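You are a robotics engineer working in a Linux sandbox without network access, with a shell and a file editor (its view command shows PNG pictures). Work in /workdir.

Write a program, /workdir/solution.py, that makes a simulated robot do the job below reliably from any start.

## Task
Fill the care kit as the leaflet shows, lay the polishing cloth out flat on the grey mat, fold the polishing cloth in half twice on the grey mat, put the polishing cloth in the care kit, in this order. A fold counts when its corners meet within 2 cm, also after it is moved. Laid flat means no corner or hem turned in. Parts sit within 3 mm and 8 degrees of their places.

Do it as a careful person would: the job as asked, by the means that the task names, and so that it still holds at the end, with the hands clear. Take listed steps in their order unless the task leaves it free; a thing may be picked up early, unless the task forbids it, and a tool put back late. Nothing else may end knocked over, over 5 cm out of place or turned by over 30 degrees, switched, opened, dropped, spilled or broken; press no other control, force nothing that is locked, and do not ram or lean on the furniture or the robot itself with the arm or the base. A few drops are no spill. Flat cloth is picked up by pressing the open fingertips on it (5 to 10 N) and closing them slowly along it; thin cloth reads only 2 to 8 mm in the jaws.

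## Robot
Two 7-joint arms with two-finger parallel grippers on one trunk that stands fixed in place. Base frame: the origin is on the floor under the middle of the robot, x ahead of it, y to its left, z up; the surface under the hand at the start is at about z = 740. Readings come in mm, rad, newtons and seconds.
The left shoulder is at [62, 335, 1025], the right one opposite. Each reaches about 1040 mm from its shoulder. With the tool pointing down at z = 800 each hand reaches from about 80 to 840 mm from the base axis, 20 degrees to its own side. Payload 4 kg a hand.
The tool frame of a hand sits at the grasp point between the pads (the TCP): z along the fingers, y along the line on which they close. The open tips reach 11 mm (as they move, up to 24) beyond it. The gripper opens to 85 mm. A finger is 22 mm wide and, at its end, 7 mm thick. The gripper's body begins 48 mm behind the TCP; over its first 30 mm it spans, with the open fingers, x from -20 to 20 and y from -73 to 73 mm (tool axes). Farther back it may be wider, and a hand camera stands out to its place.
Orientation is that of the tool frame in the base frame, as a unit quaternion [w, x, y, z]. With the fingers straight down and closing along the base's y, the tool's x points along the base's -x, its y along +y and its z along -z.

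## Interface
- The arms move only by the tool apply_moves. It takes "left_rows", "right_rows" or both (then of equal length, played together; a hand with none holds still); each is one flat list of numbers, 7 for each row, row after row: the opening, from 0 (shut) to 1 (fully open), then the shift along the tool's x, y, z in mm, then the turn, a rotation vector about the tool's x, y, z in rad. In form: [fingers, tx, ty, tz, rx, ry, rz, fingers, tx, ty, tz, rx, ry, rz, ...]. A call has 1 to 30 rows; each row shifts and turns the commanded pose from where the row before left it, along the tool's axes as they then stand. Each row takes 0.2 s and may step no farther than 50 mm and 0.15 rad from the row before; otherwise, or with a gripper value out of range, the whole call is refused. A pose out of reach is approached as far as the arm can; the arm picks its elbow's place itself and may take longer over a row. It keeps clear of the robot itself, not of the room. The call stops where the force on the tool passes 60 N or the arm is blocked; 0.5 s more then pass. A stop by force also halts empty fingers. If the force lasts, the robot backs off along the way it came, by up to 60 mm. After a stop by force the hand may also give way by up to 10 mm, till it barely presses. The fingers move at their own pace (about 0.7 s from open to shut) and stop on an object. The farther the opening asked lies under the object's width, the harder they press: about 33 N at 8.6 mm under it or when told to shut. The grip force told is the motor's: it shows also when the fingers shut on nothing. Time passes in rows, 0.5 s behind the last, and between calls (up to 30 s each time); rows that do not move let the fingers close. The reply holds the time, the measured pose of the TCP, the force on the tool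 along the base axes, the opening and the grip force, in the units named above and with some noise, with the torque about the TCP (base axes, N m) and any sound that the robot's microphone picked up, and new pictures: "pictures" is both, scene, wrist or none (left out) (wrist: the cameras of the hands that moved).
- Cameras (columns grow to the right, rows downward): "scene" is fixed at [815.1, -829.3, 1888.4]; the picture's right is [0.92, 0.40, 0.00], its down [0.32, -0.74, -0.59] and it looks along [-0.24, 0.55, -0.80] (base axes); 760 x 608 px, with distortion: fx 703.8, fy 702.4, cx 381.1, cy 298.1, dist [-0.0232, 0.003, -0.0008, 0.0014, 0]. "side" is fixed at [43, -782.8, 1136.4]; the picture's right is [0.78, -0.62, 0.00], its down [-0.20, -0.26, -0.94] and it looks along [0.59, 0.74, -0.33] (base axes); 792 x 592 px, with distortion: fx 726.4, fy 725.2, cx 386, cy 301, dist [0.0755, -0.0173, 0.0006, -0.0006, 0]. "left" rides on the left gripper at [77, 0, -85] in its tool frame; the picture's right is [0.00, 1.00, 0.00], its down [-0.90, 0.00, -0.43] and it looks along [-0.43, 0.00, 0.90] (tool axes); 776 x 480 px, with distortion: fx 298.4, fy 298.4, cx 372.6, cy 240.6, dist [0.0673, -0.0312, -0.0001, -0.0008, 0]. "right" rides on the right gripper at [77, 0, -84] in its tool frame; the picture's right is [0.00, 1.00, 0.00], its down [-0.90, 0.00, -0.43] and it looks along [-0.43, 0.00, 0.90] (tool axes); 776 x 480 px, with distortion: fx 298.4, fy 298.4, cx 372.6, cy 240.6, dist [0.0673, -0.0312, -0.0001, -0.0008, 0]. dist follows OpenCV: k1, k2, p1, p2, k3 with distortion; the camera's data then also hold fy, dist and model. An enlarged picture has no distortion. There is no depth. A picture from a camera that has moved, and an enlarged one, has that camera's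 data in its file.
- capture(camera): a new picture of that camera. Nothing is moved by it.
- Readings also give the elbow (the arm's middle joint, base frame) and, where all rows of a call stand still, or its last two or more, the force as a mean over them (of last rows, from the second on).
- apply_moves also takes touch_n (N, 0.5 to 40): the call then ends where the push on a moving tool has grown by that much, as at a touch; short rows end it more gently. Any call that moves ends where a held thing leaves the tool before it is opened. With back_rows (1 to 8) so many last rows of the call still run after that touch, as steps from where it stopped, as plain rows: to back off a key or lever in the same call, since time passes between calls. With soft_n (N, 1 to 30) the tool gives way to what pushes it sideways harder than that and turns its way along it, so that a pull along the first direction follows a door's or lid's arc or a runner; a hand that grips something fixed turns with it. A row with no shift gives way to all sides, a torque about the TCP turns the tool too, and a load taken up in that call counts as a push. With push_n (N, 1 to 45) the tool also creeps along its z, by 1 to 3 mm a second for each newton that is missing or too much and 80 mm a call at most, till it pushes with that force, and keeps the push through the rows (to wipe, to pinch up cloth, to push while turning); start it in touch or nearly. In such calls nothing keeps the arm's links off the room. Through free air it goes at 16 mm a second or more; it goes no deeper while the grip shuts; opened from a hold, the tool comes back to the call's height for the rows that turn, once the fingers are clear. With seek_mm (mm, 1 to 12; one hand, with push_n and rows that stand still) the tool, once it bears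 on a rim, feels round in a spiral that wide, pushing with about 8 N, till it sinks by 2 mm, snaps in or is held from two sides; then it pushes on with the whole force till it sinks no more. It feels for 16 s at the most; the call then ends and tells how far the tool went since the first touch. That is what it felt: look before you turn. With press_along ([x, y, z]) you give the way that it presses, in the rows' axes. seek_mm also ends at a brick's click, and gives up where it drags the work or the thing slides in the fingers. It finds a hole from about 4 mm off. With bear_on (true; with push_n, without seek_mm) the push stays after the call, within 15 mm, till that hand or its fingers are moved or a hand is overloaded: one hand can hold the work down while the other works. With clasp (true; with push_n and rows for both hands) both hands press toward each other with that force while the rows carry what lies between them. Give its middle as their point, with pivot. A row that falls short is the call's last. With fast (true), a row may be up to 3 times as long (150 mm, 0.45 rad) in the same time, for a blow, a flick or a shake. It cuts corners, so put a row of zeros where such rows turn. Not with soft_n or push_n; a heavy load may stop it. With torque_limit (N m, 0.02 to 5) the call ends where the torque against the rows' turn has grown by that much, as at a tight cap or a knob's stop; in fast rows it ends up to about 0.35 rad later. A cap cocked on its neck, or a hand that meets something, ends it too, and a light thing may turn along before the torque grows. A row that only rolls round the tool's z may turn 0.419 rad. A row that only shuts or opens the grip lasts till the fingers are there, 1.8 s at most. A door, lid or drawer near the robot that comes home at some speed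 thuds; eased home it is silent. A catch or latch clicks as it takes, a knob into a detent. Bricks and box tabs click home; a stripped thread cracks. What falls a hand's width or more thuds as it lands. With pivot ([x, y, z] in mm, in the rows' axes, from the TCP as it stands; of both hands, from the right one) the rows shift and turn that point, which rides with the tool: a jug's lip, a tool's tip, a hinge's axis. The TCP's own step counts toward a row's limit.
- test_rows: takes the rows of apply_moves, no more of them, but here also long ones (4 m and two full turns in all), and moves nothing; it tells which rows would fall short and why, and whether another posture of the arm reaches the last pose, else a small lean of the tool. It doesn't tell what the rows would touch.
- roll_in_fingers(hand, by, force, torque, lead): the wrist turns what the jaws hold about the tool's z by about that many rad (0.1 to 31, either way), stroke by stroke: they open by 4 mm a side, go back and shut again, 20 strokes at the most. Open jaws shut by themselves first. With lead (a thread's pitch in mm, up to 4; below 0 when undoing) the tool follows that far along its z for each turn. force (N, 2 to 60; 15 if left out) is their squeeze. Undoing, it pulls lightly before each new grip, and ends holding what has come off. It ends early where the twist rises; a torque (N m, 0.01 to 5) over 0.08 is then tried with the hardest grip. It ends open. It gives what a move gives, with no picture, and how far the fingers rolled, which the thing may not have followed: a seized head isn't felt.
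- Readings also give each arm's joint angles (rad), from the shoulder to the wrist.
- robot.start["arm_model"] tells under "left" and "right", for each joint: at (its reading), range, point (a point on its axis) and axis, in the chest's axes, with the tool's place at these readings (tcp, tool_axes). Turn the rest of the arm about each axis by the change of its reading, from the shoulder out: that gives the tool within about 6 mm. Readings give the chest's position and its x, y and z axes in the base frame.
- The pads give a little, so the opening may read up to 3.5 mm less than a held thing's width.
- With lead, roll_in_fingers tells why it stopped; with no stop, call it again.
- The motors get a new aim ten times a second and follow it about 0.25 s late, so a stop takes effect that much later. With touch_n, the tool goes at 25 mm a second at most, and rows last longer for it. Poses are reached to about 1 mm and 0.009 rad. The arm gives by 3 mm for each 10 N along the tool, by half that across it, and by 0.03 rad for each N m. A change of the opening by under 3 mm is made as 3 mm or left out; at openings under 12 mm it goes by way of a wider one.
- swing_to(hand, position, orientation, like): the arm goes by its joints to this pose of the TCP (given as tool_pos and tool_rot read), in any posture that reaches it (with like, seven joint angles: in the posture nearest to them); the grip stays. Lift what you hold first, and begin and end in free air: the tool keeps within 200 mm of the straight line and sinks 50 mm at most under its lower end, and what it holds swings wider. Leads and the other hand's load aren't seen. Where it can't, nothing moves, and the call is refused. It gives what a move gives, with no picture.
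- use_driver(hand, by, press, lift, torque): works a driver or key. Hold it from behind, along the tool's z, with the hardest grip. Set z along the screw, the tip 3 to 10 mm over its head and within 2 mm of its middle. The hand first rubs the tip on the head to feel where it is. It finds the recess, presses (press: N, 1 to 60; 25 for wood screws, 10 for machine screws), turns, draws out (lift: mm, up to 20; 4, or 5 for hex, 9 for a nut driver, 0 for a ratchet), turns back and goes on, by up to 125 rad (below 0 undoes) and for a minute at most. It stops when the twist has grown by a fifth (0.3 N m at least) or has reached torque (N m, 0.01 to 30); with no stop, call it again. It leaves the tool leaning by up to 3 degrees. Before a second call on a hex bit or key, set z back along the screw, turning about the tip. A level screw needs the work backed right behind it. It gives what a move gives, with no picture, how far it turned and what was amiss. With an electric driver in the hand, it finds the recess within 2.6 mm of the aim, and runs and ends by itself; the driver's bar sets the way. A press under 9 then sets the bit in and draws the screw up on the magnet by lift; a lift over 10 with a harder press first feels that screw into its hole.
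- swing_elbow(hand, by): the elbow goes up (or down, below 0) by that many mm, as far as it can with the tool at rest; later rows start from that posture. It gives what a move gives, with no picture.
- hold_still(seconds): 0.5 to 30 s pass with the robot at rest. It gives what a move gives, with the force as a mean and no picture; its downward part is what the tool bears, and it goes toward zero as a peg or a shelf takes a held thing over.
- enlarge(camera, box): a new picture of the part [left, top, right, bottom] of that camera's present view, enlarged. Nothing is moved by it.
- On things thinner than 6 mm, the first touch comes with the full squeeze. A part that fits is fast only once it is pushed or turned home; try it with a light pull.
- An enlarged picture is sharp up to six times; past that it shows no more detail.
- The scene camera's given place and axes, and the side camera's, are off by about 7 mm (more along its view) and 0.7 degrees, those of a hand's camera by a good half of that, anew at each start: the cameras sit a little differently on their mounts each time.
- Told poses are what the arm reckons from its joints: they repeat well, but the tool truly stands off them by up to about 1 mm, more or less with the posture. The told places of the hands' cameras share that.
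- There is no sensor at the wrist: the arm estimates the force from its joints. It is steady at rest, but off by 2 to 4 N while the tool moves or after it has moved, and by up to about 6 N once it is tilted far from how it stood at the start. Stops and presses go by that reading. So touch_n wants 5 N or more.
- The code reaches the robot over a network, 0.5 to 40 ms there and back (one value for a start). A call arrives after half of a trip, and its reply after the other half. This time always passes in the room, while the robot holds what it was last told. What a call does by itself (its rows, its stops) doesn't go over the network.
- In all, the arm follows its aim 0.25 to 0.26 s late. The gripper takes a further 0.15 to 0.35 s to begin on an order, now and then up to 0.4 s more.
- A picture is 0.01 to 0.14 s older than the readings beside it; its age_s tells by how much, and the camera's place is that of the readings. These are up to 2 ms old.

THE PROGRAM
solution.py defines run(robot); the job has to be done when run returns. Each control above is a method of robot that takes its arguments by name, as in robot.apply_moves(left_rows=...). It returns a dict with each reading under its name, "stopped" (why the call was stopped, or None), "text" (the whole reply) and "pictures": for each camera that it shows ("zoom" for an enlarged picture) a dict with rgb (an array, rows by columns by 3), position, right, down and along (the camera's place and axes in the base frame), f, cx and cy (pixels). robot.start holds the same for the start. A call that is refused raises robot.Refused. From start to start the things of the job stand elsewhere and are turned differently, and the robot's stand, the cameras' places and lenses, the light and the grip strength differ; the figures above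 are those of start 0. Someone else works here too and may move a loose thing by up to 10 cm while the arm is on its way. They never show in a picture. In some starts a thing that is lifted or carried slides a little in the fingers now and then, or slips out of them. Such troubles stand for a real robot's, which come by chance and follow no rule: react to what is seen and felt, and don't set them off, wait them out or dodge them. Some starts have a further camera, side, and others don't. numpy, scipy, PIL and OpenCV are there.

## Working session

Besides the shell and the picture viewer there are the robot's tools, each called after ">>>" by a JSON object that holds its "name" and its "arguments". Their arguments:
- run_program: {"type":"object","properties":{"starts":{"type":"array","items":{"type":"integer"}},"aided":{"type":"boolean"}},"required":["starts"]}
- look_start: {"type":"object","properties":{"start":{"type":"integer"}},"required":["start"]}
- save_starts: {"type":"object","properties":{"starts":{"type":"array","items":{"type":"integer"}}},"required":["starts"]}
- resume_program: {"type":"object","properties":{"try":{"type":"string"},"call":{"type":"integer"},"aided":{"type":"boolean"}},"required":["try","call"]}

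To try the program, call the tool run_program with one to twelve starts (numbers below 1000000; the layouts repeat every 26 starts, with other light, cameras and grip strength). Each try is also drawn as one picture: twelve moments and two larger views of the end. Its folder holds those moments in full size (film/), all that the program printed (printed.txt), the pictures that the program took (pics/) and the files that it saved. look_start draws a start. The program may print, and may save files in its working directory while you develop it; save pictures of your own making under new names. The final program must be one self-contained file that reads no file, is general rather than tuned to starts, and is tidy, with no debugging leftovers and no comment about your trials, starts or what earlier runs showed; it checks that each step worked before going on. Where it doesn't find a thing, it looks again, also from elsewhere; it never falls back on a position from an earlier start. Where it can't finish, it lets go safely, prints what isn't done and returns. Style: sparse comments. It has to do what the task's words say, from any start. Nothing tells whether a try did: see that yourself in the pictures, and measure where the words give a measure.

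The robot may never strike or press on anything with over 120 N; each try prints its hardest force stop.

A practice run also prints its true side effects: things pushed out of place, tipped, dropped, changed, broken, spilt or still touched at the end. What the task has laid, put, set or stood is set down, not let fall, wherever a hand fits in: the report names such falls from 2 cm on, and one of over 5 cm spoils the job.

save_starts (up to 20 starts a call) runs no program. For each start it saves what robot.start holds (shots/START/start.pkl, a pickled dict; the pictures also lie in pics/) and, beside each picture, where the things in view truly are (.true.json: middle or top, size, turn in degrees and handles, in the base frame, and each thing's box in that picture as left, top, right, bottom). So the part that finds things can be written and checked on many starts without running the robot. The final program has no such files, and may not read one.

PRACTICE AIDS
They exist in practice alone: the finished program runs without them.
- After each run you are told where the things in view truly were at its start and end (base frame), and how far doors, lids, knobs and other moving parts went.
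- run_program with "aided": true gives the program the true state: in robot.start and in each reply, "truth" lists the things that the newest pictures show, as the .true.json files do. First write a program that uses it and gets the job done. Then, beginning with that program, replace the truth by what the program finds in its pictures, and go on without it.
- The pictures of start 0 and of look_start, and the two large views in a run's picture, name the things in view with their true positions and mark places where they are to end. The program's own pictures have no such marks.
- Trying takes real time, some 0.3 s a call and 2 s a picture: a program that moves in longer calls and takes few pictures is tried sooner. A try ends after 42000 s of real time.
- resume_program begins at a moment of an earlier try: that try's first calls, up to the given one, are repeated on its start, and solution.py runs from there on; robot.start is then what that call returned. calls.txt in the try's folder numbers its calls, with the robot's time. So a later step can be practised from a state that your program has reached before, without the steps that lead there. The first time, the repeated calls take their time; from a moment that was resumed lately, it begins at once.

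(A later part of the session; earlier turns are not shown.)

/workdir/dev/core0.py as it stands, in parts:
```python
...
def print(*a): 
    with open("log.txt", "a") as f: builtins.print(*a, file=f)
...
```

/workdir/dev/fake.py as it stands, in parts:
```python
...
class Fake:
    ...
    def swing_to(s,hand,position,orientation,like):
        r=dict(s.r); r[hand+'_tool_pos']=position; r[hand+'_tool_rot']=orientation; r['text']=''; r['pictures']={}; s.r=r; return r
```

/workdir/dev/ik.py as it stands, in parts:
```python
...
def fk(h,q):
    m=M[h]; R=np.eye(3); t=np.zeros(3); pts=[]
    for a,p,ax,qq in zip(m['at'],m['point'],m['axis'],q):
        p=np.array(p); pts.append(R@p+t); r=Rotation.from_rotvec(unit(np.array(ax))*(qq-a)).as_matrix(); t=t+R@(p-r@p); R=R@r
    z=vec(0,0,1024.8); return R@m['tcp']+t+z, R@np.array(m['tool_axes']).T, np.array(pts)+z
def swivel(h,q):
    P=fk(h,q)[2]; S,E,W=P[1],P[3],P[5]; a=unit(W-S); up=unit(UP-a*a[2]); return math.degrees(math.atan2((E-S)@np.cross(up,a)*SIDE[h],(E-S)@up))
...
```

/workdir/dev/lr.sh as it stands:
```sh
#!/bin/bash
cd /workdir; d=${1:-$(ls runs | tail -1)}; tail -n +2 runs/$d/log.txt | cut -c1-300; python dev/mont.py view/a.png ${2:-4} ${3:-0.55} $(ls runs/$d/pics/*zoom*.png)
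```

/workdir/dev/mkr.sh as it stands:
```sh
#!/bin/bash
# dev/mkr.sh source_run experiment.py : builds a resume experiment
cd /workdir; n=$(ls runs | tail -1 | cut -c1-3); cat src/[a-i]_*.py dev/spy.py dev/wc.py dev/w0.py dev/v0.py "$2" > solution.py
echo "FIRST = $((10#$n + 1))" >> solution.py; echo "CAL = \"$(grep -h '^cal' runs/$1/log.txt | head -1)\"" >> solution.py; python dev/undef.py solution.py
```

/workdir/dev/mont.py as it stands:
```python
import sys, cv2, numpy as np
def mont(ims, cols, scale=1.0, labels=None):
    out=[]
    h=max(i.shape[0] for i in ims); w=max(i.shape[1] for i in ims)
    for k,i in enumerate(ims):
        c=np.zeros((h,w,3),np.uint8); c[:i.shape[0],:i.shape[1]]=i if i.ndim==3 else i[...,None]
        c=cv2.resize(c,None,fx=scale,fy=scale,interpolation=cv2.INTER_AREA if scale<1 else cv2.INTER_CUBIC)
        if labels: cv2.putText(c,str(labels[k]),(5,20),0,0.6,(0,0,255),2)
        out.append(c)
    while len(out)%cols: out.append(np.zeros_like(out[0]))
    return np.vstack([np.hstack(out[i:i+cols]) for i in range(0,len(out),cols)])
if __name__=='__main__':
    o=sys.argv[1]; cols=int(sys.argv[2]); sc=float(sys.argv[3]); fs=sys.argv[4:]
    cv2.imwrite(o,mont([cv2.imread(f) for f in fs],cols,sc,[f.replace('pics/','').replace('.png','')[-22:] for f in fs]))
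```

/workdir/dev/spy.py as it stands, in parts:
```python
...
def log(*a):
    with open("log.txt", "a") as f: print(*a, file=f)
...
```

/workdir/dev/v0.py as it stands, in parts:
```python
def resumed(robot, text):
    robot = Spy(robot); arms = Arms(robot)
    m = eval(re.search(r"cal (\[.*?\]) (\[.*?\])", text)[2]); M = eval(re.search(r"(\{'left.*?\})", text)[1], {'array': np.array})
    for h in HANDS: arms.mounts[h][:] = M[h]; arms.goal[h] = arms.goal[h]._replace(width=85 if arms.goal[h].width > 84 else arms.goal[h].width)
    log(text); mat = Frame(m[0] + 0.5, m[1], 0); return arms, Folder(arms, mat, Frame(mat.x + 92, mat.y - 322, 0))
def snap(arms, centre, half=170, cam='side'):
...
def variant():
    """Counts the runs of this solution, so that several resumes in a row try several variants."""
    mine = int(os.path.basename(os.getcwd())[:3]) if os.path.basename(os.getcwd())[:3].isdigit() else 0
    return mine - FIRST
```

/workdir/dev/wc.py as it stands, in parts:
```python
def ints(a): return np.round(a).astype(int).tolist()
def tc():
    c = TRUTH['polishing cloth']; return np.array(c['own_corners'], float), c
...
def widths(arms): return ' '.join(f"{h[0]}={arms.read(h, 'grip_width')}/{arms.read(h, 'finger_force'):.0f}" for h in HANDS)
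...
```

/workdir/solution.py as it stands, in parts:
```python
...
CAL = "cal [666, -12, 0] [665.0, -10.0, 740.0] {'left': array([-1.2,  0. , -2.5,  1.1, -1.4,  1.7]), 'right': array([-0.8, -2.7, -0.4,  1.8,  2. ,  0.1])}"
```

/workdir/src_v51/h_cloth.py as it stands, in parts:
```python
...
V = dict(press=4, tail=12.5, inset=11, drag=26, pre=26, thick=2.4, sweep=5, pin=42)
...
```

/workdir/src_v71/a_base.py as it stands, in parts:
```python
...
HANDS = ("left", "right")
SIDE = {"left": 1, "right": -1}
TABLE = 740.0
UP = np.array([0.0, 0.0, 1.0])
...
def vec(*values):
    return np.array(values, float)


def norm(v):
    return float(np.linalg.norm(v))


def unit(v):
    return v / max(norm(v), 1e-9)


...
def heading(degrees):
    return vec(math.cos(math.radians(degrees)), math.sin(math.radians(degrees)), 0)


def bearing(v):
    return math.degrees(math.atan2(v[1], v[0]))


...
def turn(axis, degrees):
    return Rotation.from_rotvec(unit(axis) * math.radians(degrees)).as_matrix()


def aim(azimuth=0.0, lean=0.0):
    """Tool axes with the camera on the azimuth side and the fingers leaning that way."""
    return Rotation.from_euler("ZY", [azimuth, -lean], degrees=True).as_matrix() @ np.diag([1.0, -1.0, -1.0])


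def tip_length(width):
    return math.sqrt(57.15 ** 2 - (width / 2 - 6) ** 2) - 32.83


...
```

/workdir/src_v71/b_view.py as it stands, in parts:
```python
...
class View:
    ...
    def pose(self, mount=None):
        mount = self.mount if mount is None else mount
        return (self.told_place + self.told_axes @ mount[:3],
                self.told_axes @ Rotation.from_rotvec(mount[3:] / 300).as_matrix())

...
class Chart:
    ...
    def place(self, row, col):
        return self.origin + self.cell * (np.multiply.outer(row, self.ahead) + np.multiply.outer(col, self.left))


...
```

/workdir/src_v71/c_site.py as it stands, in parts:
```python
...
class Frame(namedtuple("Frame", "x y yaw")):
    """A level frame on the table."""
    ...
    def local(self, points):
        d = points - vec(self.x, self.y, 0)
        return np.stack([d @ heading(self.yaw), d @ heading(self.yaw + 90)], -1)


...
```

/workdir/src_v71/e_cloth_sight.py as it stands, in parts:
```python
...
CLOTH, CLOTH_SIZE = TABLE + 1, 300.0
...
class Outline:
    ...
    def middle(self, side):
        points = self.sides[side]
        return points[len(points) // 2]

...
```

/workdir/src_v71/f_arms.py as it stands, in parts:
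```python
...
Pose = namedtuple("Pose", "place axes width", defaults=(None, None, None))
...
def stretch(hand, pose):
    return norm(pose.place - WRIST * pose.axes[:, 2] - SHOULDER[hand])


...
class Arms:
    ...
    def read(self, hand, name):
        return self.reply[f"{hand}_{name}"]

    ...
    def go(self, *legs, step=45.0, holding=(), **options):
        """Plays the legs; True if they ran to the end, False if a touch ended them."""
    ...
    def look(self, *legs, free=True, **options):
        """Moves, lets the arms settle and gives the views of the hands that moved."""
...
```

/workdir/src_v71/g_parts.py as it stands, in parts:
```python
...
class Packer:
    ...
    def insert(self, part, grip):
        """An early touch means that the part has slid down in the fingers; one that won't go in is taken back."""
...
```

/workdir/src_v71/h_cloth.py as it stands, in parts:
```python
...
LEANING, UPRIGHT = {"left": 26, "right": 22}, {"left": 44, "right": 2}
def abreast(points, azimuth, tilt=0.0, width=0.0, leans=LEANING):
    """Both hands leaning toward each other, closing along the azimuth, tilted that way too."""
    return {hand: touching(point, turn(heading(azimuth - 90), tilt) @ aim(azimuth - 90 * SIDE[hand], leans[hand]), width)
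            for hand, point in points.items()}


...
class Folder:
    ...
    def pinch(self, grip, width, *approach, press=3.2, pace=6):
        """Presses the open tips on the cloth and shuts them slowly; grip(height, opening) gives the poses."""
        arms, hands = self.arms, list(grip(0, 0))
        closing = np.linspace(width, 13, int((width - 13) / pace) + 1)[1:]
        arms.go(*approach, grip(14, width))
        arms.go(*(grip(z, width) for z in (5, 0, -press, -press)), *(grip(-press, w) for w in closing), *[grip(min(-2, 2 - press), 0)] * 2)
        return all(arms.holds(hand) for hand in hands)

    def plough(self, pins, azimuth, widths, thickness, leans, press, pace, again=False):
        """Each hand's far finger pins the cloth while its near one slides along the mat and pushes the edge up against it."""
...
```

View /workdir/view/a.png

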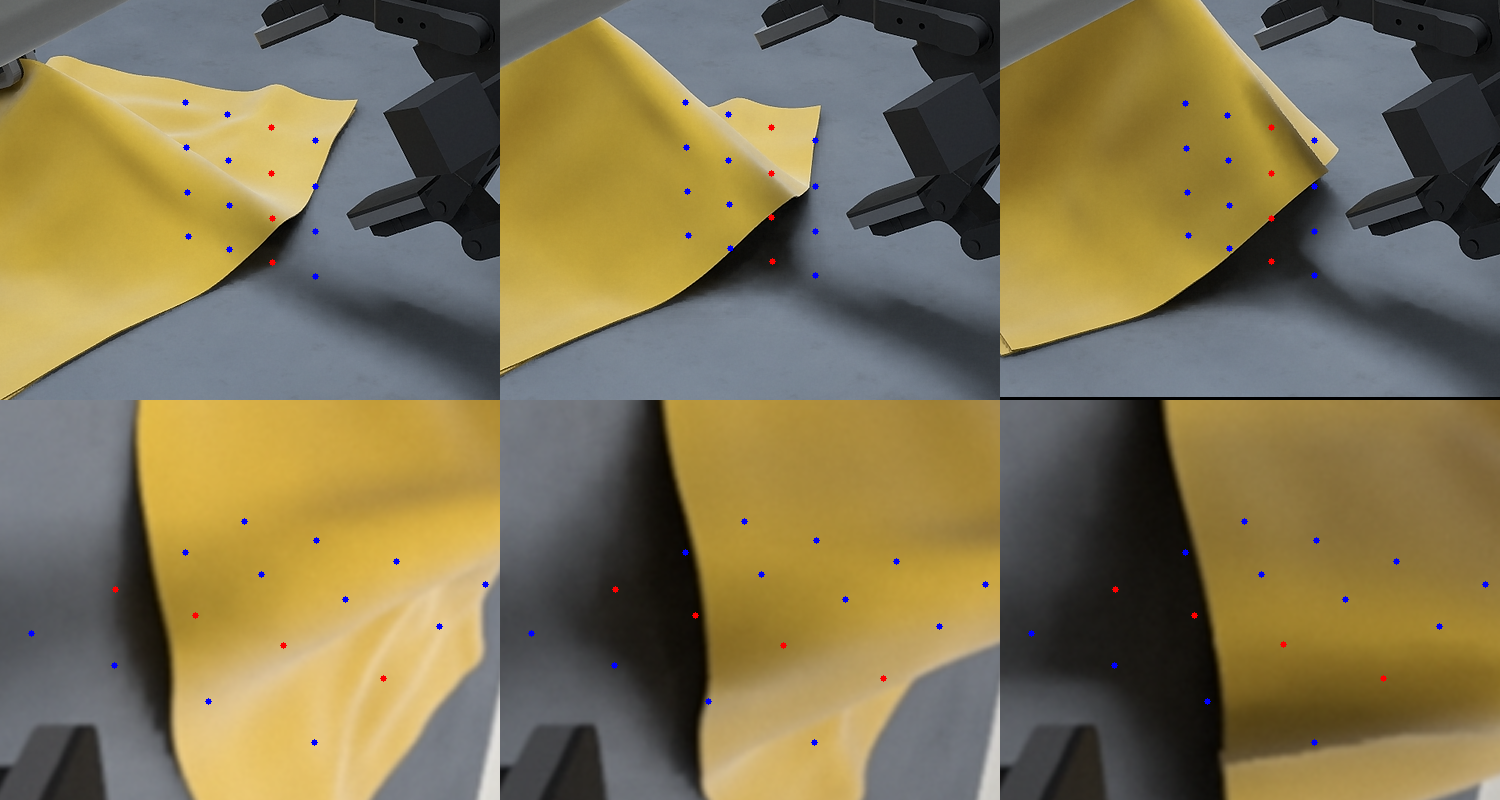

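```bash
cd /workdir; cat dev/ik.py; cat dev/t19.py; cat dev/t8.py; sed -n 1,60p src/c_site.py
```

```text
exec(''.join(open(f'/workdir/src/{f}').read() for f in ('a_base.py','b_view.py','c_site.py','f_arms.py')))
import pickle
M=pickle.load(open('/workdir/shots/0/start.pkl','rb'))['arm_model']
def fk(h,q):
    m=M[h]; R=np.eye(3); t=np.zeros(3); pts=[]
    for a,p,ax,qq in zip(m['at'],m['point'],m['axis'],q):
        p=np.array(p); pts.append(R@p+t); r=Rotation.from_rotvec(unit(np.array(ax))*(qq-a)).as_matrix(); t=t+R@(p-r@p); R=R@r
    z=vec(0,0,1024.8); return R@m['tcp']+t+z, R@np.array(m['tool_axes']).T, np.array(pts)+z
def swivel(h,q):
    P=fk(h,q)[2]; S,E,W=P[1],P[3],P[5]; a=unit(W-S); up=unit(UP-a*a[2]); return math.degrees(math.atan2((E-S)@np.cross(up,a)*SIDE[h],(E-S)@up))
def ik(h,place,axes,like):
    def res(q):
        p,A,_=fk(h,q); return np.concatenate([p-place,300*Rotation.from_matrix(A.T@axes).as_rotvec(),0.5*(q-like)])
    return least_squares(res,like).x
if __name__=='__main__':
    np.set_printoptions(precision=1,suppress=True)
    like=vec(-0.3,0.45,-0.8,1.8,0.6,0.9,-0.9)
    for h in HANDS:
        for p,l in [((500,SIDE[h]*230,1070),32)]+[((mx-120,my+SIDE[h]*110,1000),25) for mx in (565,715) for my in (-60,90)]:
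            q=ik(h,vec(*p),aim(0,l),like); print(h,p,q,int(swivel(h,q)))
import sys; sys.path.insert(0,'dev')
from ik import *
np.set_printoptions(precision=2,suppress=True)
def ik2(h,place,axes,like,sw=10):
    def res(q):
        p,A,_=fk(h,q); return np.concatenate([p-place,300*Rotation.from_matrix(A.T@axes).as_rotvec(),[0.3*(swivel(h,q)-sw)],0.05*(q-like)])
    return least_squares(res,like).x
for x0,y0,yaw,x1,y1 in ((390,-40,11,625,-135),(430,-60,20,675,-85),(430,-30,20,675,15),(530,-60,20,675,-85)):
  for sw in (0,30):
    q=vec(0.47,0.337,-0.044,1.68,0.276,0.8,-0.67); print(x0,y0,sw)
    seq=[(545,-126,260,0,22,0),(x0,y0-40,120,yaw+45,35,-45),(x0,y0,20,yaw+90,45,-90),(x1-255,y1,75,90,60,-50),(x1-150,y1,112,90,78,0),(x1-68,y1,60,90,60,50),(x1-30,y1,15,90,45,90)]
    for x,y,z,az,lean,roll in seq:
        A=aim(az,lean)@Rotation.from_euler('z',roll,degrees=True).as_matrix()
        q=ik2('right',vec(x,y,740+z),A,q,sw); print('   ',(x,y,z,az,lean,roll),q,int(stretch('right',Pose(vec(x,y,740+z),A))),A[:,0])
# dry run with made-up outlines: catches plain bugs and reach trouble
import sys,os; sys.path.insert(0,'/workdir/dev')
from fake import Fake
from truth import start
import inspect
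os.makedirs('/tmp/start0',exist_ok=True); os.chdir('/tmp/start0'); open('log.txt','w')
exec(''.join(open('/workdir/src/'+f).read() for f in sorted(os.listdir('/workdir/src')) if f[0]<'i'))
SHAPE=[None]
def cloth_mask(views,chart):
    fr,hx,hy=SHAPE[0]; x,y=np.moveaxis(fr.local(chart.points),-1,0); return np.uint8((abs(x)<hx)&(abs(y)<hy))
class F(Fake):
    def apply_moves(s,**k):
        for h in HANDS:
            rows=k.get(h+'_rows')
            if not rows: continue
            p=np.array(s.r[h+'_tool_pos']); q=s.r[h+'_tool_rot']; A=Rotation.from_quat([*q[1:],q[0]]); L=[]
            for w in np.reshape(rows,(-1,7)):
                p=p+A.apply(w[1:4]); A=A*Rotation.from_rotvec(w[4:]); L.append(stretch(h,Pose(p,A.as_matrix())))
            if max(L)>712 or min(L)<280: print('   reach',h,int(min(L)),int(max(L)),[f.function for f in inspect.stack()[2:5]])
        k.pop('pictures',None); return Fake.apply_moves(s,**k)
Arms.look=lambda self,*legs,free=True,**o:(self.go(*legs,**o),{h:None for h in HANDS})[1]
Arms.ease=lambda self:None
track_kit=lambda v,k,e:k
def rec(f,mx,my):
    look=f.look; shapes=[(Frame(mx-70,my,0),60,130),(Frame(mx-70,my+60,0),40,190),(Frame(mx-70,my+110,0),40,200),(Frame(mx-130,my,45),150,150)]
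    def fake(*a,**k):
        if shapes: SHAPE[0]=shapes.pop(0)
        return look(*a,**k)
    SHAPE[0]=(Frame(*f.kit.at(-160)[:2],0),74,74); c=look(); f.look=fake
    try: f.shake_out(c)
    except Trouble as e: print('   rec',repr(e),len(shapes))
    f.look=look
Arms.holds=lambda s,h:True
for mx in (565,615,665,715):
  for my in (-60,-10,40,90):
    print(mx,my); rb=F(start(0)); arms=Arms(rb); mat=Frame(mx,my,0); kit=Frame(mx+92,my-322,0); f=Folder(arms,mat,kit)
    for h in HANDS: arms.swing(h,Pose(vec(520,SIDE[h]*230,1000),aim(0,28)))
    SHAPE[0]=(Frame(mx,my,0),135,140); cloth=f.look(); f.flatten(cloth); f.look(); f.tug(cloth,1); f.look(); f.tug(cloth,-1); [f.brush(cloth,k) for k in range(4)]; rec(f,mx,my)
    for sg in (1,-1):
        Outline.breadth=lambda s,t,sg=sg: 70-np.sign(t.place[1]-s.centre[1])*sg
        SHAPE[0]=(Frame(mx,my,0),135,140); f.slants=[0,0]; f.smooth=lambda c:c; f.flatten(f.look())
        SHAPE[0]=(Frame(mx-60,my+30,f.slants[-1]),140,140); c=f.look(); t=f.best_edge(c,-f.slants[-1]); print('   next',sg,t and int(bearing(t['left'].place-t['right'].place)-90))
        if t: f.flatten(c)
    SHAPE[0]=(Frame(mx,my,0),148,148); cloth=f.look()
    az=np.interp(mx,(565,615),(11,20)); e=vec(mx-np.interp(mx,(565,615),(30,43))-8,np.clip(70,my-5,my+120),0)+heading(az-90)*70
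    SHAPE[0]=(Frame(*e[:2],az),150,74); strip=f.fold_once(cloth); ok=f.reached(2,strip)
    SHAPE[0]=(Frame(min(680,mx+60)-75,-10,0),74,74); sq=f.fold_twice(strip); ok2=f.reached(3,sq)
    SHAPE[0]=(Frame(*kit.at(-160)[:2],0),74,74); r=f.stow(sq); print('  t',rb.r['t'],ok,ok2,f.reached(4,r))
# ---------------------------------------------------------------- mat, kit, calibration

MAT_HALF = 200.0
INSERT_TOP, INSERT_HALF = TABLE + 20, (38.0, 108.0)
KIT_FLOOR, KIT_RIM = TABLE + 5, TABLE + 26
SOCKETS = np.array([[0, 81.5, 14.5], [0, 25.7, 22.5], [0, -34.0, 16.5], [0, -83.8, 9.5]])   # x, y, radius


class Frame(namedtuple("Frame", "x y yaw")):
    """A level frame on the table."""

    def at(self, x=0.0, y=0.0, z=TABLE):
        return vec(self.x, self.y, z) + heading(self.yaw) * x + heading(self.yaw + 90) * y

    def local(self, points):
        d = points - vec(self.x, self.y, 0)
        return np.stack([d @ heading(self.yaw), d @ heading(self.yaw + 90)], -1)


def find_mat(views):
    """The grey square: the place where all sides step up to the brighter table."""
    best, n = (0, None), 100
    for yaw in range(-20, 21, 2):
        chart = Chart(vec(640, 0, TABLE), (480, 560), MAT_HALF * 2 / n, yaw)
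        score = 0
        for view in views:
            tone = np.log(view.sample(view.rgb.max(2), chart.points) + 10)
            clear = cv2.erode(view.sample(view.clear, chart.points), np.ones((5, 5))) > 0.99
            for axis in (0, 1):
                step = (np.roll(tone, -2, axis) - np.roll(tone, 2, axis)) * clear
                down, up = (ndimage.uniform_filter1d(1.0 * ((s > 0.18) & (s < 0.8)), n - 6, 1 - axis) for s in (-step, step))
                score += np.roll(down, n // 2, axis) + np.roll(up, -n // 2, axis) * (0.4, 1)[axis]
        score = ndimage.gaussian_filter(score, 2.5)
        score = score[n // 2:-n // 2, n // 2:-n // 2] / len(views)
        if score.max() > best[0]:
            row, col = peak(score)
            best = score.max(), Frame(*chart.place(row + n // 2, col + n // 2)[:2], yaw)
    return best[1] if best[0] > 0.7 else None


def find_kit(view, near, half, yaws=range(-30, 31, 5), empty=range(4)):
    """The light insert with its dark, empty sockets in the dark tray."""
    cell = 2.0
    x, y = np.mgrid[-90:INSERT_HALF[0] + 25:cell, -INSERT_HALF[1] - 24:INSERT_HALF[1] + 25:cell]
    model = np.float32((abs(x) < INSERT_HALF[0]) & (abs(y) < INSERT_HALF[1]))
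    model[(x > INSERT_HALF[0] + 6) | (abs(y) > INSERT_HALF[1] + 6)] = 0.7
    for i, (sx, sy, radius) in enumerate(SOCKETS):
        model[np.hypot(x - sx, y - sy) < radius] = 0 if i in empty else 0.4
    model = cv2.GaussianBlur(model, (0, 0), 1)
    layers, best = np.dstack([view.rgb[..., :2].min(2), view.clear]), (0, None)
    for yaw in yaws:
        chart = Chart(level(near, INSERT_TOP), (half[0] + 90, half[1] + 132), cell, yaw)
        tone, clear = np.moveaxis(view.sample(layers, chart.points), 2, 0)
        tone = np.where(clear > 0.99, tone, np.float32(0.7 * layers[..., 0].mean()))
        score = cv2.matchTemplate(tone + np.float32(np.indices(tone.shape).sum(0) % 2), model, cv2.TM_CCOEFF_NORMED)
        if score.max() > best[0]:
            row, col = peak(score)
            best = score.max(), Frame(*chart.place(row - x[0, 0] / cell, col - y[0, 0] / cell)[:2], yaw)
    return best[1] if best[0] > 0.55 else None
```

```bash
cd /workdir; cat > dev/t21.py <<'E'
import sys; sys.path.insert(0,'dev')
from ik import *
np.set_printoptions(precision=2,suppress=True)
def ik2(h,place,axes,like,sw=10):
    def res(q):
        p,A,_=fk(h,q); return np.concatenate([p-place,300*Rotation.from_matrix(A.T@axes).as_rotvec(),[0.3*(swivel(h,q)-sw)],0.05*(q-like)])
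    return least_squares(res,like).x
h='left'
for mx,my in ((565,-60),(565,90),(665,90),(715,-10)):
  for sw in (0,30):
    q=vec(-0.3,0.45,-0.8,1.8,0.6,0.9,-0.9); print(mx,my,sw)
    seq=[(mx,my+100,150,-60,35,40),(mx+8,my+50,10,-90,56,90),(700,my+50,165,-90,75,0),(535,my+50,8,-90,45,90),(mx+55,my-240,190,-70,72,0),(mx-100,my-262,12,-90,38,80)]
    for x,y,z,az,lean,roll in seq:
        A=aim(az,lean)@Rotation.from_euler('z',roll,degrees=True).as_matrix()
        q=ik2(h,vec(x,y,740+z),A,q,sw); print('   ',(x,y,z,az,lean,roll),q,int(stretch(h,Pose(vec(x,y,740+z),A))),A[:,0])
E
OMP_NUM_THREADS=1 python dev/t21.py
```

```text
565 -60 0
    (565, 40, 150, -60, 35, 40) [ 0.33  0.57  0.02  1.84  2.09 -0.47 -0.81] 453 [-0.24 -0.86  0.44]
    (573, -10, 10, -90, 56, 90) [ 0.17  1.13  0.02  1.55  1.72 -0.99  1.02] 528 [-1. -0.  0.]
    (700, -10, 165, -90, 75, 0) [ 0.07  1.2   0.02  1.03  1.73 -1.38 -0.94] 640 [ 0.   -0.26  0.97]
    (535, -10, 8, -90, 45, 90) [ 0.26  1.    0.02  1.69  1.77 -0.79  0.94] 492 [-1. -0.  0.]
    (620, -300, 190, -70, 72, 0) [ 0.66  1.01  0.02  1.34  0.97 -0.68 -0.68] 581 [ 0.11 -0.29  0.95]
    (465, -322, 12, -90, 38, 80) [ 0.86  1.13  0.02  1.17  2.15 -0.53 -0.22] 617 [-0.98 -0.14  0.11]
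565 -60 30
    (565, 40, 150, -60, 35, 40) [-0.2   0.73 -0.79  1.82  0.39  0.28  1.07] 453 [-0.24 -0.86  0.44]
    (573, -10, 10, -90, 56, 90) [-0.15  1.22 -0.53  1.54 -0.95  0.61  3.95] 528 [-1. -0.  0.]
    (700, -10, 165, -90, 75, 0) [-0.15  1.27 -0.53  1.01 -0.94  1.11  2.09] 640 [ 0.   -0.26  0.97]
    (535, -10, 8, -90, 45, 90) [-0.1   1.11 -0.57  1.68 -0.77  0.4   3.71] 492 [-1. -0.  0.]
    (620, -300, 190, -70, 72, 0) [ 0.37  1.1  -0.58  1.33 -2.16  0.37  2.88] 581 [ 0.11 -0.29  0.95]
    (465, -322, 12, -90, 38, 80) [ 0.61  1.21 -0.54  1.16  0.04  0.36  2.24] 617 [-0.98 -0.14  0.11]
565 90 0
    (565, 190, 150, -60, 35, 40) [-0.02  0.54  0.02  1.91 -1.03  0.65  2.62] 430 [-0.24 -0.86  0.44]
    (573, 140, 10, -90, 56, 90) [-0.12  1.13  0.02  1.56 -1.19  1.11  4.21] 524 [-1. -0.  0.]
    (700, 140, 165, -90, 75, 0) [-0.16  1.22  0.02  0.98 -1.28  1.56  2.22] 647 [ 0.   -0.26  0.97]
    (535, 140, 8, -90, 45, 90) [-0.05  0.99  0.02  1.75 -1.16  0.9   4.19] 477 [-1. -0.  0.]
    (620, -150, 190, -70, 72, 0) [ 0.43  0.9   0.02  1.66 -2.08  0.91  2.6 ] 502 [ 0.11 -0.29  0.95]
    (465, -172, 12, -90, 38, 80) [ 0.67  0.97  0.02  1.63 -1.4   0.53  3.56] 513 [-0.98 -0.14  0.11]
565 90 30
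    (565, 190, 150, -60, 35, 40) [-0.58  0.71 -0.82  1.89 -0.05  0.38  1.77] 430 [-0.24 -0.86  0.44]
    (573, 140, 10, -90, 56, 90) [-0.44  1.22 -0.53  1.55 -0.69  0.77  3.91] 524 [-1. -0.  0.]
    (700, 140, 165, -90, 75, 0) [-0.37  1.28 -0.52  0.97 -0.81  1.32  2.08] 647 [ 0.   -0.26  0.97]
    (535, 140, 8, -90, 45, 90) [-0.42  1.1  -0.57  1.73 -0.55  0.55  3.74] 477 [-1. -0.  0.]
    (620, -150, 190, -70, 72, 0) [ 0.05  1.01 -0.61  1.64 -2.01  0.52  2.9 ] 502 [ 0.11 -0.29  0.95]
    (465, -172, 12, -90, 38, 80) [ 0.31  1.07 -0.58  1.61 -0.32  0.18  2.75] 513 [-0.98 -0.14  0.11]
665 90 0
    (665, 190, 150, -60, 35, 40) [-0.02  0.71  0.02  1.55 -0.85  0.76  2.38] 527 [-0.24 -0.86  0.44]
    (673, 140, 10, -90, 56, 90) [-0.1   1.26  0.02  1.12 -1.09  1.23  3.91] 622 [-1. -0.  0.]
    (700, 140, 165, -90, 75, 0) [-0.16  1.22  0.02  0.98 -1.28  1.56  2.22] 647 [ 0.   -0.26  0.97]
    (535, 140, 8, -90, 45, 90) [-0.05  0.99  0.02  1.75 -1.16  0.9   4.19] 477 [-1. -0.  0.]
    (720, -150, 190, -70, 72, 0) [ 0.36  1.04  0.02  1.27 -1.83  0.86  2.29] 595 [ 0.11 -0.29  0.95]
    (565, -172, 12, -90, 38, 80) [ 0.56  1.09  0.02  1.28 -1.04  0.67  3.22] 594 [-0.98 -0.14  0.11]
665 90 30
    (665, 190, 150, -60, 35, 40) [-0.43  0.83 -0.7   1.53 -0.04  0.57  1.77] 527 [-0.24 -0.86  0.44]
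    (673, 140, 10, -90, 56, 90) [-0.33  1.34 -0.51  1.11 -0.56  1.    3.67] 622 [-1. -0.  0.]
    (700, 140, 165, -90, 75, 0) [-0.37  1.28 -0.52  0.97 -0.81  1.32  2.08] 647 [ 0.   -0.26  0.97]
    (535, 140, 8, -90, 45, 90) [-0.42  1.1  -0.57  1.73 -0.55  0.55  3.74] 477 [-1. -0.  0.]
    (720, -150, 190, -70, 72, 0) [ 0.08  1.13 -0.57  1.26 -1.47  0.51  2.33] 595 [ 0.11 -0.29  0.95]
    (565, -172, 12, -90, 38, 80) [ 0.29  1.17 -0.55  1.26 -0.19  0.46  2.69] 594 [-0.98 -0.14  0.11]
715 -10 0
    (715, 90, 150, -60, 35, 40) [ 0.16  0.82  0.02  1.32 -0.75  0.74  2.1 ] 583 [-0.24 -0.86  0.44]
    (723, 40, 10, -90, 56, 90) [ 0.06  1.36  0.03  0.85 -1.12  1.21  3.68] 669 [-1. -0.  0.]
    (700, 40, 165, -90, 75, 0) [-0.01  1.2   0.02  1.03 -1.37  1.44  2.22] 639 [ 0.   -0.26  0.97]
    (535, 40, 8, -90, 45, 90) [ 0.16  0.99  0.02  1.73 -1.32  0.83  4.13] 482 [-1. -0.  0.]
    (770, -250, 190, -70, 72, 0) [ 0.47  1.24  0.03  0.78 -1.63  0.73  1.9 ] 681 [ 0.11 -0.29  0.95]
    (615, -272, 12, -90, 38, 80) [ 0.65  1.31  0.03  0.7  -0.77  0.85  2.77] 692 [-0.98 -0.14  0.11]
715 -10 30
    (715, 90, 150, -60, 35, 40) [-0.17  0.92 -0.64  1.3   0.06  0.62  1.55] 583 [-0.24 -0.86  0.44]
    (723, 40, 10, -90, 56, 90) [-0.12  1.42 -0.5   0.83 -0.58  1.02  3.51] 669 [-1. -0.  0.]
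    (700, 40, 165, -90, 75, 0) [-0.23  1.27 -0.53  1.02 -0.9   1.17  2.09] 639 [ 0.   -0.26  0.97]
    (535, 40, 8, -90, 45, 90) [-0.21  1.1  -0.57  1.72 -0.71  0.44  3.74] 482 [-1. -0.  0.]
    (770, -250, 190, -70, 72, 0) [ 0.3   1.29 -0.52  0.77 -1.09  0.51  1.82] 681 [ 0.11 -0.29  0.95]
    (615, -272, 12, -90, 38, 80) [ 0.5   1.37 -0.51  0.69 -0.1   0.76  2.51] 692 [-0.98 -0.14  0.11]
```

```bash
cd /workdir; cat > dev/e12.py <<'E'
SIDEWAYS_JOINTS = [0.15, 1.0, 0.0, 1.6, 1.9, -0.9, 1.0]
HOOK, PINCH = 'right', 'left'
def hooked(point, azimuth, lean, roll, width=0.0):
    """The lower fingertip's near edge at the point."""
    axes = aim(azimuth, lean) @ turn(UP, SIDE[HOOK] * roll)
    return {HOOK: Pose(point - axes @ vec(11, SIDE[HOOK] * (width / 2 + 3.5), tip_length(width)), axes, width)}
def swing_like(arms, hand, pose, like):
    x, y, z, w = Rotation.from_matrix(pose.axes).as_quat().tolist()
    arms.reply = arms.robot.swing_to(hand=hand, position=pose.place.tolist(), orientation=[w, x, y, z], like=like)
    arms.goal[hand] = arms.goal[hand]._replace(place=pose.place, axes=pose.axes)
def run(robot):
    arms, f = resumed(robot, CAL); V = {**BASE, **VARIANTS[variant() % len(VARIANTS)]}; log(os.getcwd(), V); mat = f.mat; s = -SIDE[HOOK]
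    strip = f.look(azimuth=20)
    folded, free = strip.middle(0), strip.middle(2); across = unit(folded - free); breadth = norm(folded - free)
    frame = Frame(*free[:2], bearing(across) - 90); log(frame, breadth)
    def tell(tag, centre=None, half=70):
        C = tc()[0]
        if centre is not None: snap(arms, centre, half)
        log(f'[{arms.robot.n}]', tag, widths(arms), [arms.read(h, 'contact_force') for h in HANDS], 'frame', ints(np.c_[frame.local(C), C[:, 2] - TABLE]), arms.read('right', 'joint angles'))
    def grip(z, w, y=0): return abreast({PINCH: frame.at(0, breadth - 12 + y, CLOTH + 1 + z)}, frame.yaw, 0, w)
    def under(y, z, w, lean=56): return hooked(frame.at(V['off'], y, TABLE + z), frame.yaw + 90, lean, 90, w)
    swing_like(arms, HOOK, under(-50, 130, 70)[HOOK], SIDEWAYS_JOINTS)
    f.pinch(grip, 42, {**grip(70, 42), **under(-40, 30, 70)})
    arms.go({**grip(50, 0, -12), **under(-25, 9, 70)}, {**under(V['in'] - 6, 9, 70), 'step': 12}, step=15, pictures='wrist'); tell('under', frame.at(0, 10, TABLE + 20), 90)
    arms.go(*(under(V['in'] - 6, z, w) for z, w in ((13, 60), (17, 50), (20, 40), (23, 30), (25, 20), (26, 10), (26, 0), (26, 0), (26, 0))), pictures='wrist'); tell('shut', frame.at(0, 10, TABLE + 20), 90)
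    span = breadth - 12 - V['in'] - 2
    end = Frame(535, mat.y - 50, 0)
    def at(back, z, share, width=0, own=0):
        up = heading(180) * math.sin(share * math.pi / 2) + UP * math.cos(share * math.pi / 2)
        point = end.at(back, 0, CLOTH + z)
        return {**abreast({PINCH: point + heading(end.yaw + 90) * span}, end.yaw, V['tilt'] * share, width),
                **hooked(point + up * 19 + UP * 2 * share, end.yaw + 90, np.interp(share, (0, 0.55, 1), (78, 70, 45)), np.interp(share, (0.2, 0.55, 1), (0, 25, 90)), own)}
    def lay(length, lead):
        arms.go(at(length + lead, length + 6, 0), at(length + lead * 0.55, length - 16, 0.1), at(length - 4, length - 26, 0.2), step=20, holding=HANDS); tell('touch', end.at(130, 50, TABLE + 60), 130)
        arms.go(at(length / 2 + 2, 0.43 * length, 0.55), at(15, 12, 0.95), {**at(0, 4, 1), "step": 10}, step=20, holding=HANDS, pictures='wrist'); tell('down', end.at(50, 20, TABLE + 10), 120)
        def out(y, z, w): return hooked(end.at(-19, y, CLOTH + z), end.yaw + 90, 45, 90, w)
        arms.go(*(out(0, 7, w) for w in (8, 16, 24, 32, 32, 32)), {**out(-35, 7, 32), 'step': 7}, pictures='wrist'); tell('out', end.at(20, 0, TABLE + 10), 80)
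        def opened(back, z): return {PINCH: at(back, z, 1)[PINCH]._replace(width=36)}
        arms.go({**opened(0, 8), "rows": 3}, {**opened(-34, 24), "step": 12}, opened(-20, 120), pictures='wrist'); tell('free', end.at(50, 50, TABLE + 10), 120)
        return out
    mid = Frame(*(np.array(frame) * 0.5 + np.array([end.x + 180, end.y, 0]) * 0.5))
    arms.go({**abreast({PINCH: mid.at(0, span + 7, CLOTH + 90)}, mid.yaw), **hooked(mid.at(0, 7, CLOTH + 100), mid.yaw + 90, 70, 35)}, at(182, 150, 0), {**at(182, 150, 0), 'rows': 2}, step=20, holding=HANDS); frame = end; tell('hang', end.at(182, 50, TABLE + 90), 130)
    out = lay(132, 50)
    arms.go(out(-22, 6, 32), {**out(0, 6, 32), 'step': 6}, pictures='wrist'); tell('again', end.at(20, 0, TABLE + 10), 80)
    arms.go(*(out(0, 8, w) for w in (24, 16, 8, 0, 0, 0)), pictures='wrist'); tell('shut', end.at(20, 0, TABLE + 10), 80)
    f.plough({PINCH: end.at(V['pin'] - 24, span - 2)}, end.yaw, {PINCH: V['pin'] + 16}, 2.5, LEANING, 4, 4); tell('ploughed', end.at(20, 100, TABLE + 10), 100)
    arms.go(at(30, 50, 0.55), at(100, 140, 0), at(162, 150, 0), {**at(162, 150, 0), 'rows': 2}, step=20, holding=HANDS); tell('hang', end.at(182, 50, TABLE + 90), 130)
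    lay(132, 30)
BASE = dict(off=4.5, tilt=28, pin=32, **{'in': 22})
VARIANTS = [{}]
E
dev/mkr.sh 072_start516 dev/e12.py | grep -v "CELL\|HALF\|CORNER_"
```

```text
(no output)
```

>>> {"name": "resume_program", "arguments": {"try": "072_start516", "call": 26, "aided": true}}

```text
start 516: the program crashed; ended at 132 s after 10 calls; force stops 0; side effects: ck cloth is still touched; picture: runs/077_start516/film.png
truly, at the start (base frame, mm): link tube middle [545.0, 220.0, 769.0], turned -13.0 degrees; cleaner bottle middle [485.0, 217.0, 776.0], turned -133.0 degrees; polish tin middle [779.0, 361.0, 754.0], turned 42.0 degrees; black loupe middle [630.0, 278.0, 757.0], turned 17.0 degrees; polishing cloth middle [634.0, 23.0, 748.0], its own corners [[516.0, 57.0, 741.0], [458.0, -13.0, 748.0], [721.0, -75.0, 741.0], [754.0, 164.0, 741.0]], 44% lying open; grey mat top [665.0, -10.0, 740.0], turned -90.0 degrees; care kit top [607.0, -332.0, 745.0], turned -90.0 degrees; care kit middle [645.0, -332.0, 753.0], turned -90.0 degrees
truly, at the end (base frame, mm): link tube middle [545.0, 220.0, 769.0], turned -13.0 degrees; cleaner bottle middle [485.0, 217.0, 776.0], turned -133.0 degrees; polish tin middle [779.0, 361.0, 754.0], turned 42.0 degrees; black loupe middle [630.0, 278.0, 757.0], turned 17.0 degrees; polishing cloth middle [715.0, 34.0, 814.0], its own corners [[667.0, 13.0, 741.0], [675.0, 12.0, 742.0], [778.0, 17.0, 741.0], [769.0, 19.0, 741.0]], 13% lying open; grey mat top [665.0, -10.0, 740.0], turned -90.0 degrees; care kit top [607.0, -332.0, 745.0], turned -90.0 degrees; care kit leaflet middle [982.0, -93.0, 873.0], turned -100.0 degrees; care kit middle [645.0, -332.0, 753.0], turned -90.0 degrees
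Traceback (most recent call last):
  File "solution.py", line 1717, in run
    arms.go({**abreast({PINCH: mid.at(0, span + 7, CLOTH + 90)}, mid.yaw), **hooked(mid.at(0, 7, CLOTH + 100), mid.yaw + 90, 70, 35)}, at(182, 150, 0), {**at(182, 150, 0), 'rows': 2}, step=20, holding=HANDS); frame = end; tell('hang', end.at(182, 50, TABLE + 90), 130)
    ~~~~~~~^^^^^^^^^^^^^^^^^^^^^^^^^^^^^^^^^^^^^^^^^^^^^^^^^^^^^^^^^^^^^^^^^^^^^^^^^^^^^^^^^^^^^^^^^^^^^^^^^^^^^^^^^^^^^^^^^^^^^^^^^^^^^^^^^^^^^^^^^^^^^^^^^^^^^^^^^^^^^^^^^^^^^^^^^^^^^^^^^^^^^^^^^^^^^^^^^^^^
  File "solution.py", line 707, in go
    raise Slipped(f"the {hand} hand lost its hold")
<run_path>.Slipped: the right hand lost its hold
```

```bash
cd /workdir; dev/lr.sh "" 4 0.55; d=$(ls runs | tail -1); python dev/mont.py view/b.png 3 0.7 $(ls runs/$d/pics/*right*.png | tail -9)
```

```text
/workdir/runs/077_start516 {'off': 4.5, 'tilt': 28, 'pin': 32, 'in': 22}
  [1] see A=0.486 L=[300, 146, 301, 146] tips=[89, 94, 96, 92] T [[520, -106], [519, -106], [803, -2], [799, -2]] open=0.51 top=751 max=302
Frame(x=np.float64(663.1414007439826), y=np.float64(-59.4488600679563), yaw=18.32200405583231) 148.6347472659006
   pinch 42 l=3.6/8 r=70.0/0
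[7] under l=3.2/8 r=70.0/0 [[-1.0, 2.1, 0.0], [-3.0, -0.4, 0.3]] frame [[-148, 37, 1], [-148, 38, 3], [139, 39, 4], [136, 39, 1]] [0.065, 1.384, -0.042, 0.651, 2.241, -1.491, 0.506]
[9] shut l=3.2/8 r=0.0/23 [[-1.0, 2.1, 0.1], [-3.5, -0.1, 0.3]] frame [[-148, 37, 1], [-148, 38, 3], [139, 39, 4], [136, 39, 1]] [0.033, 1.421, -0.028, 0.588, 2.244, -1.536, 0.508]
```

View /workdir/view/a.png

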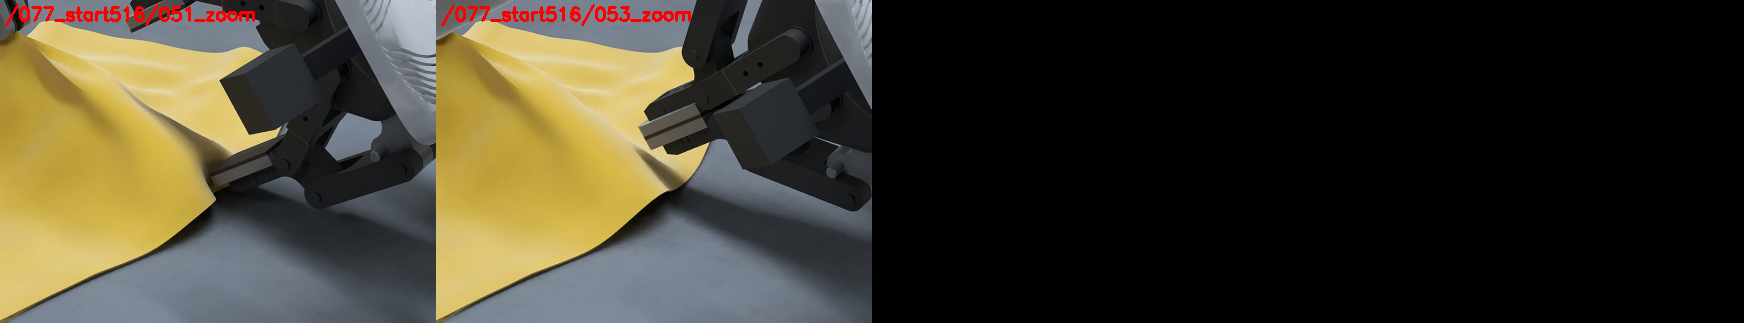

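```bash
cd /workdir; d=$(ls runs | tail -1); python dev/mont.py view/a.png 2 1.0 runs/$d/pics/051_zoom.png runs/$d/pics/053_zoom.png $(ls runs/$d/pics/*right*.png | tail -2)
```

```text
(no output)
```

View /workdir/view/a.png

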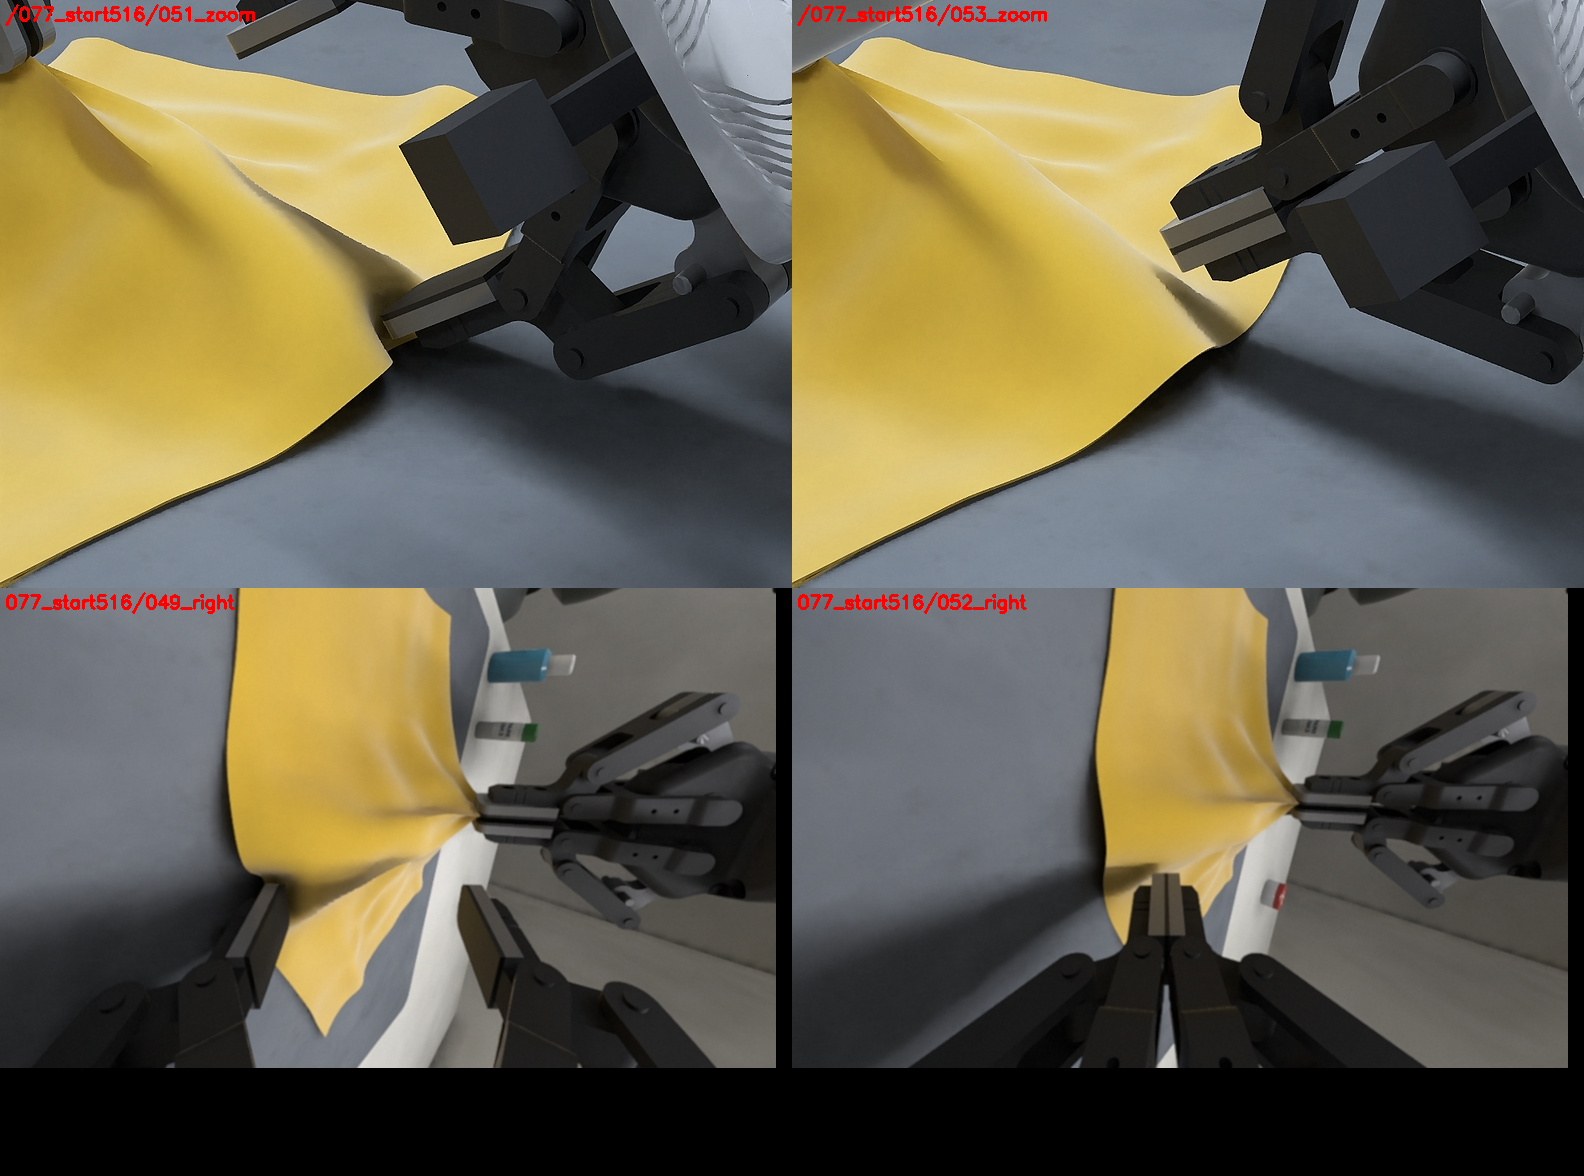

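```bash
cd /workdir; python - <<'E'
s=open('dev/e12.py').read()
s=s.replace("""arms.go({**grip(50, 0, -12), **under(-25, 9, 70)}, {**under(V['in'] - 6, 9, 70), 'step': 12}, step=15, pictures='wrist')""","""arms.go({**grip(78, 0, -23), **under(-35, 5.5, 70)}, {HOOK: Pose(), 'rows': 2}, step=15, pictures='wrist'); tell('arch', frame.at(0, 10, TABLE + 20), 90)
    arms.go({**under(V['in'] - 10, 5.5, 70), 'step': 12}, pictures='wrist')""")
s=s.replace("""under(V['in'] - 6, z, w) for z, w in ((13, 60), (17, 50), (20, 40), (23, 30), (25, 20), (26, 10), (26, 0), (26, 0), (26, 0))""","""under(V['in'] - 10, z, w) for z, w in ((13, 60), (20, 50), (25, 40), (29, 30), (32, 20), (33, 10), (33, 0), (33, 0), (33, 0))""")
s=s.replace("step=20, holding=HANDS","step=20")
open('dev/e12.py','w').write(s)
E
dev/mkr.sh 072_start516 dev/e12.py | grep -v "CELL\|HALF\|CORNER_"
```

```text
(no output)
```

>>> {"name": "resume_program", "arguments": {"try": "072_start516", "call": 26, "aided": true}}

```text
start 516: the program ran to its end; ended at 169 s after 38 calls; force stops 0; side effects: none; picture: runs/078_start516/film.png
truly, at the start (base frame, mm): link tube middle [545.0, 220.0, 769.0], turned -13.0 degrees; cleaner bottle middle [485.0, 217.0, 776.0], turned -133.0 degrees; polish tin middle [779.0, 361.0, 754.0], turned 42.0 degrees; black loupe middle [630.0, 278.0, 757.0], turned 17.0 degrees; polishing cloth middle [634.0, 23.0, 748.0], its own corners [[516.0, 57.0, 741.0], [458.0, -13.0, 748.0], [721.0, -75.0, 741.0], [754.0, 164.0, 741.0]], 44% lying open; grey mat top [665.0, -10.0, 740.0], turned -90.0 degrees; care kit top [607.0, -332.0, 745.0], turned -90.0 degrees; care kit middle [645.0, -332.0, 753.0], turned -90.0 degrees
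truly, at the end (base frame, mm): link tube middle [545.0, 220.0, 769.0], turned -13.0 degrees; cleaner bottle middle [485.0, 217.0, 776.0], turned -133.0 degrees; polish tin middle [779.0, 361.0, 754.0], turned 42.0 degrees; black loupe middle [630.0, 278.0, 757.0], turned 17.0 degrees; polishing cloth middle [582.0, -3.0, 744.0], its own corners [[664.0, -80.0, 741.0], [646.0, -82.0, 741.0], [641.0, -85.0, 746.0], [644.0, -76.0, 743.0]], 26% lying open; grey mat top [665.0, -10.0, 740.0], turned -90.0 degrees; care kit top [607.0, -332.0, 745.0], turned -90.0 degrees; care kit middle [645.0, -332.0, 753.0], turned -90.0 degrees; care kit leaflet middle [982.0, -93.0, 873.0], turned -100.0 degrees
```

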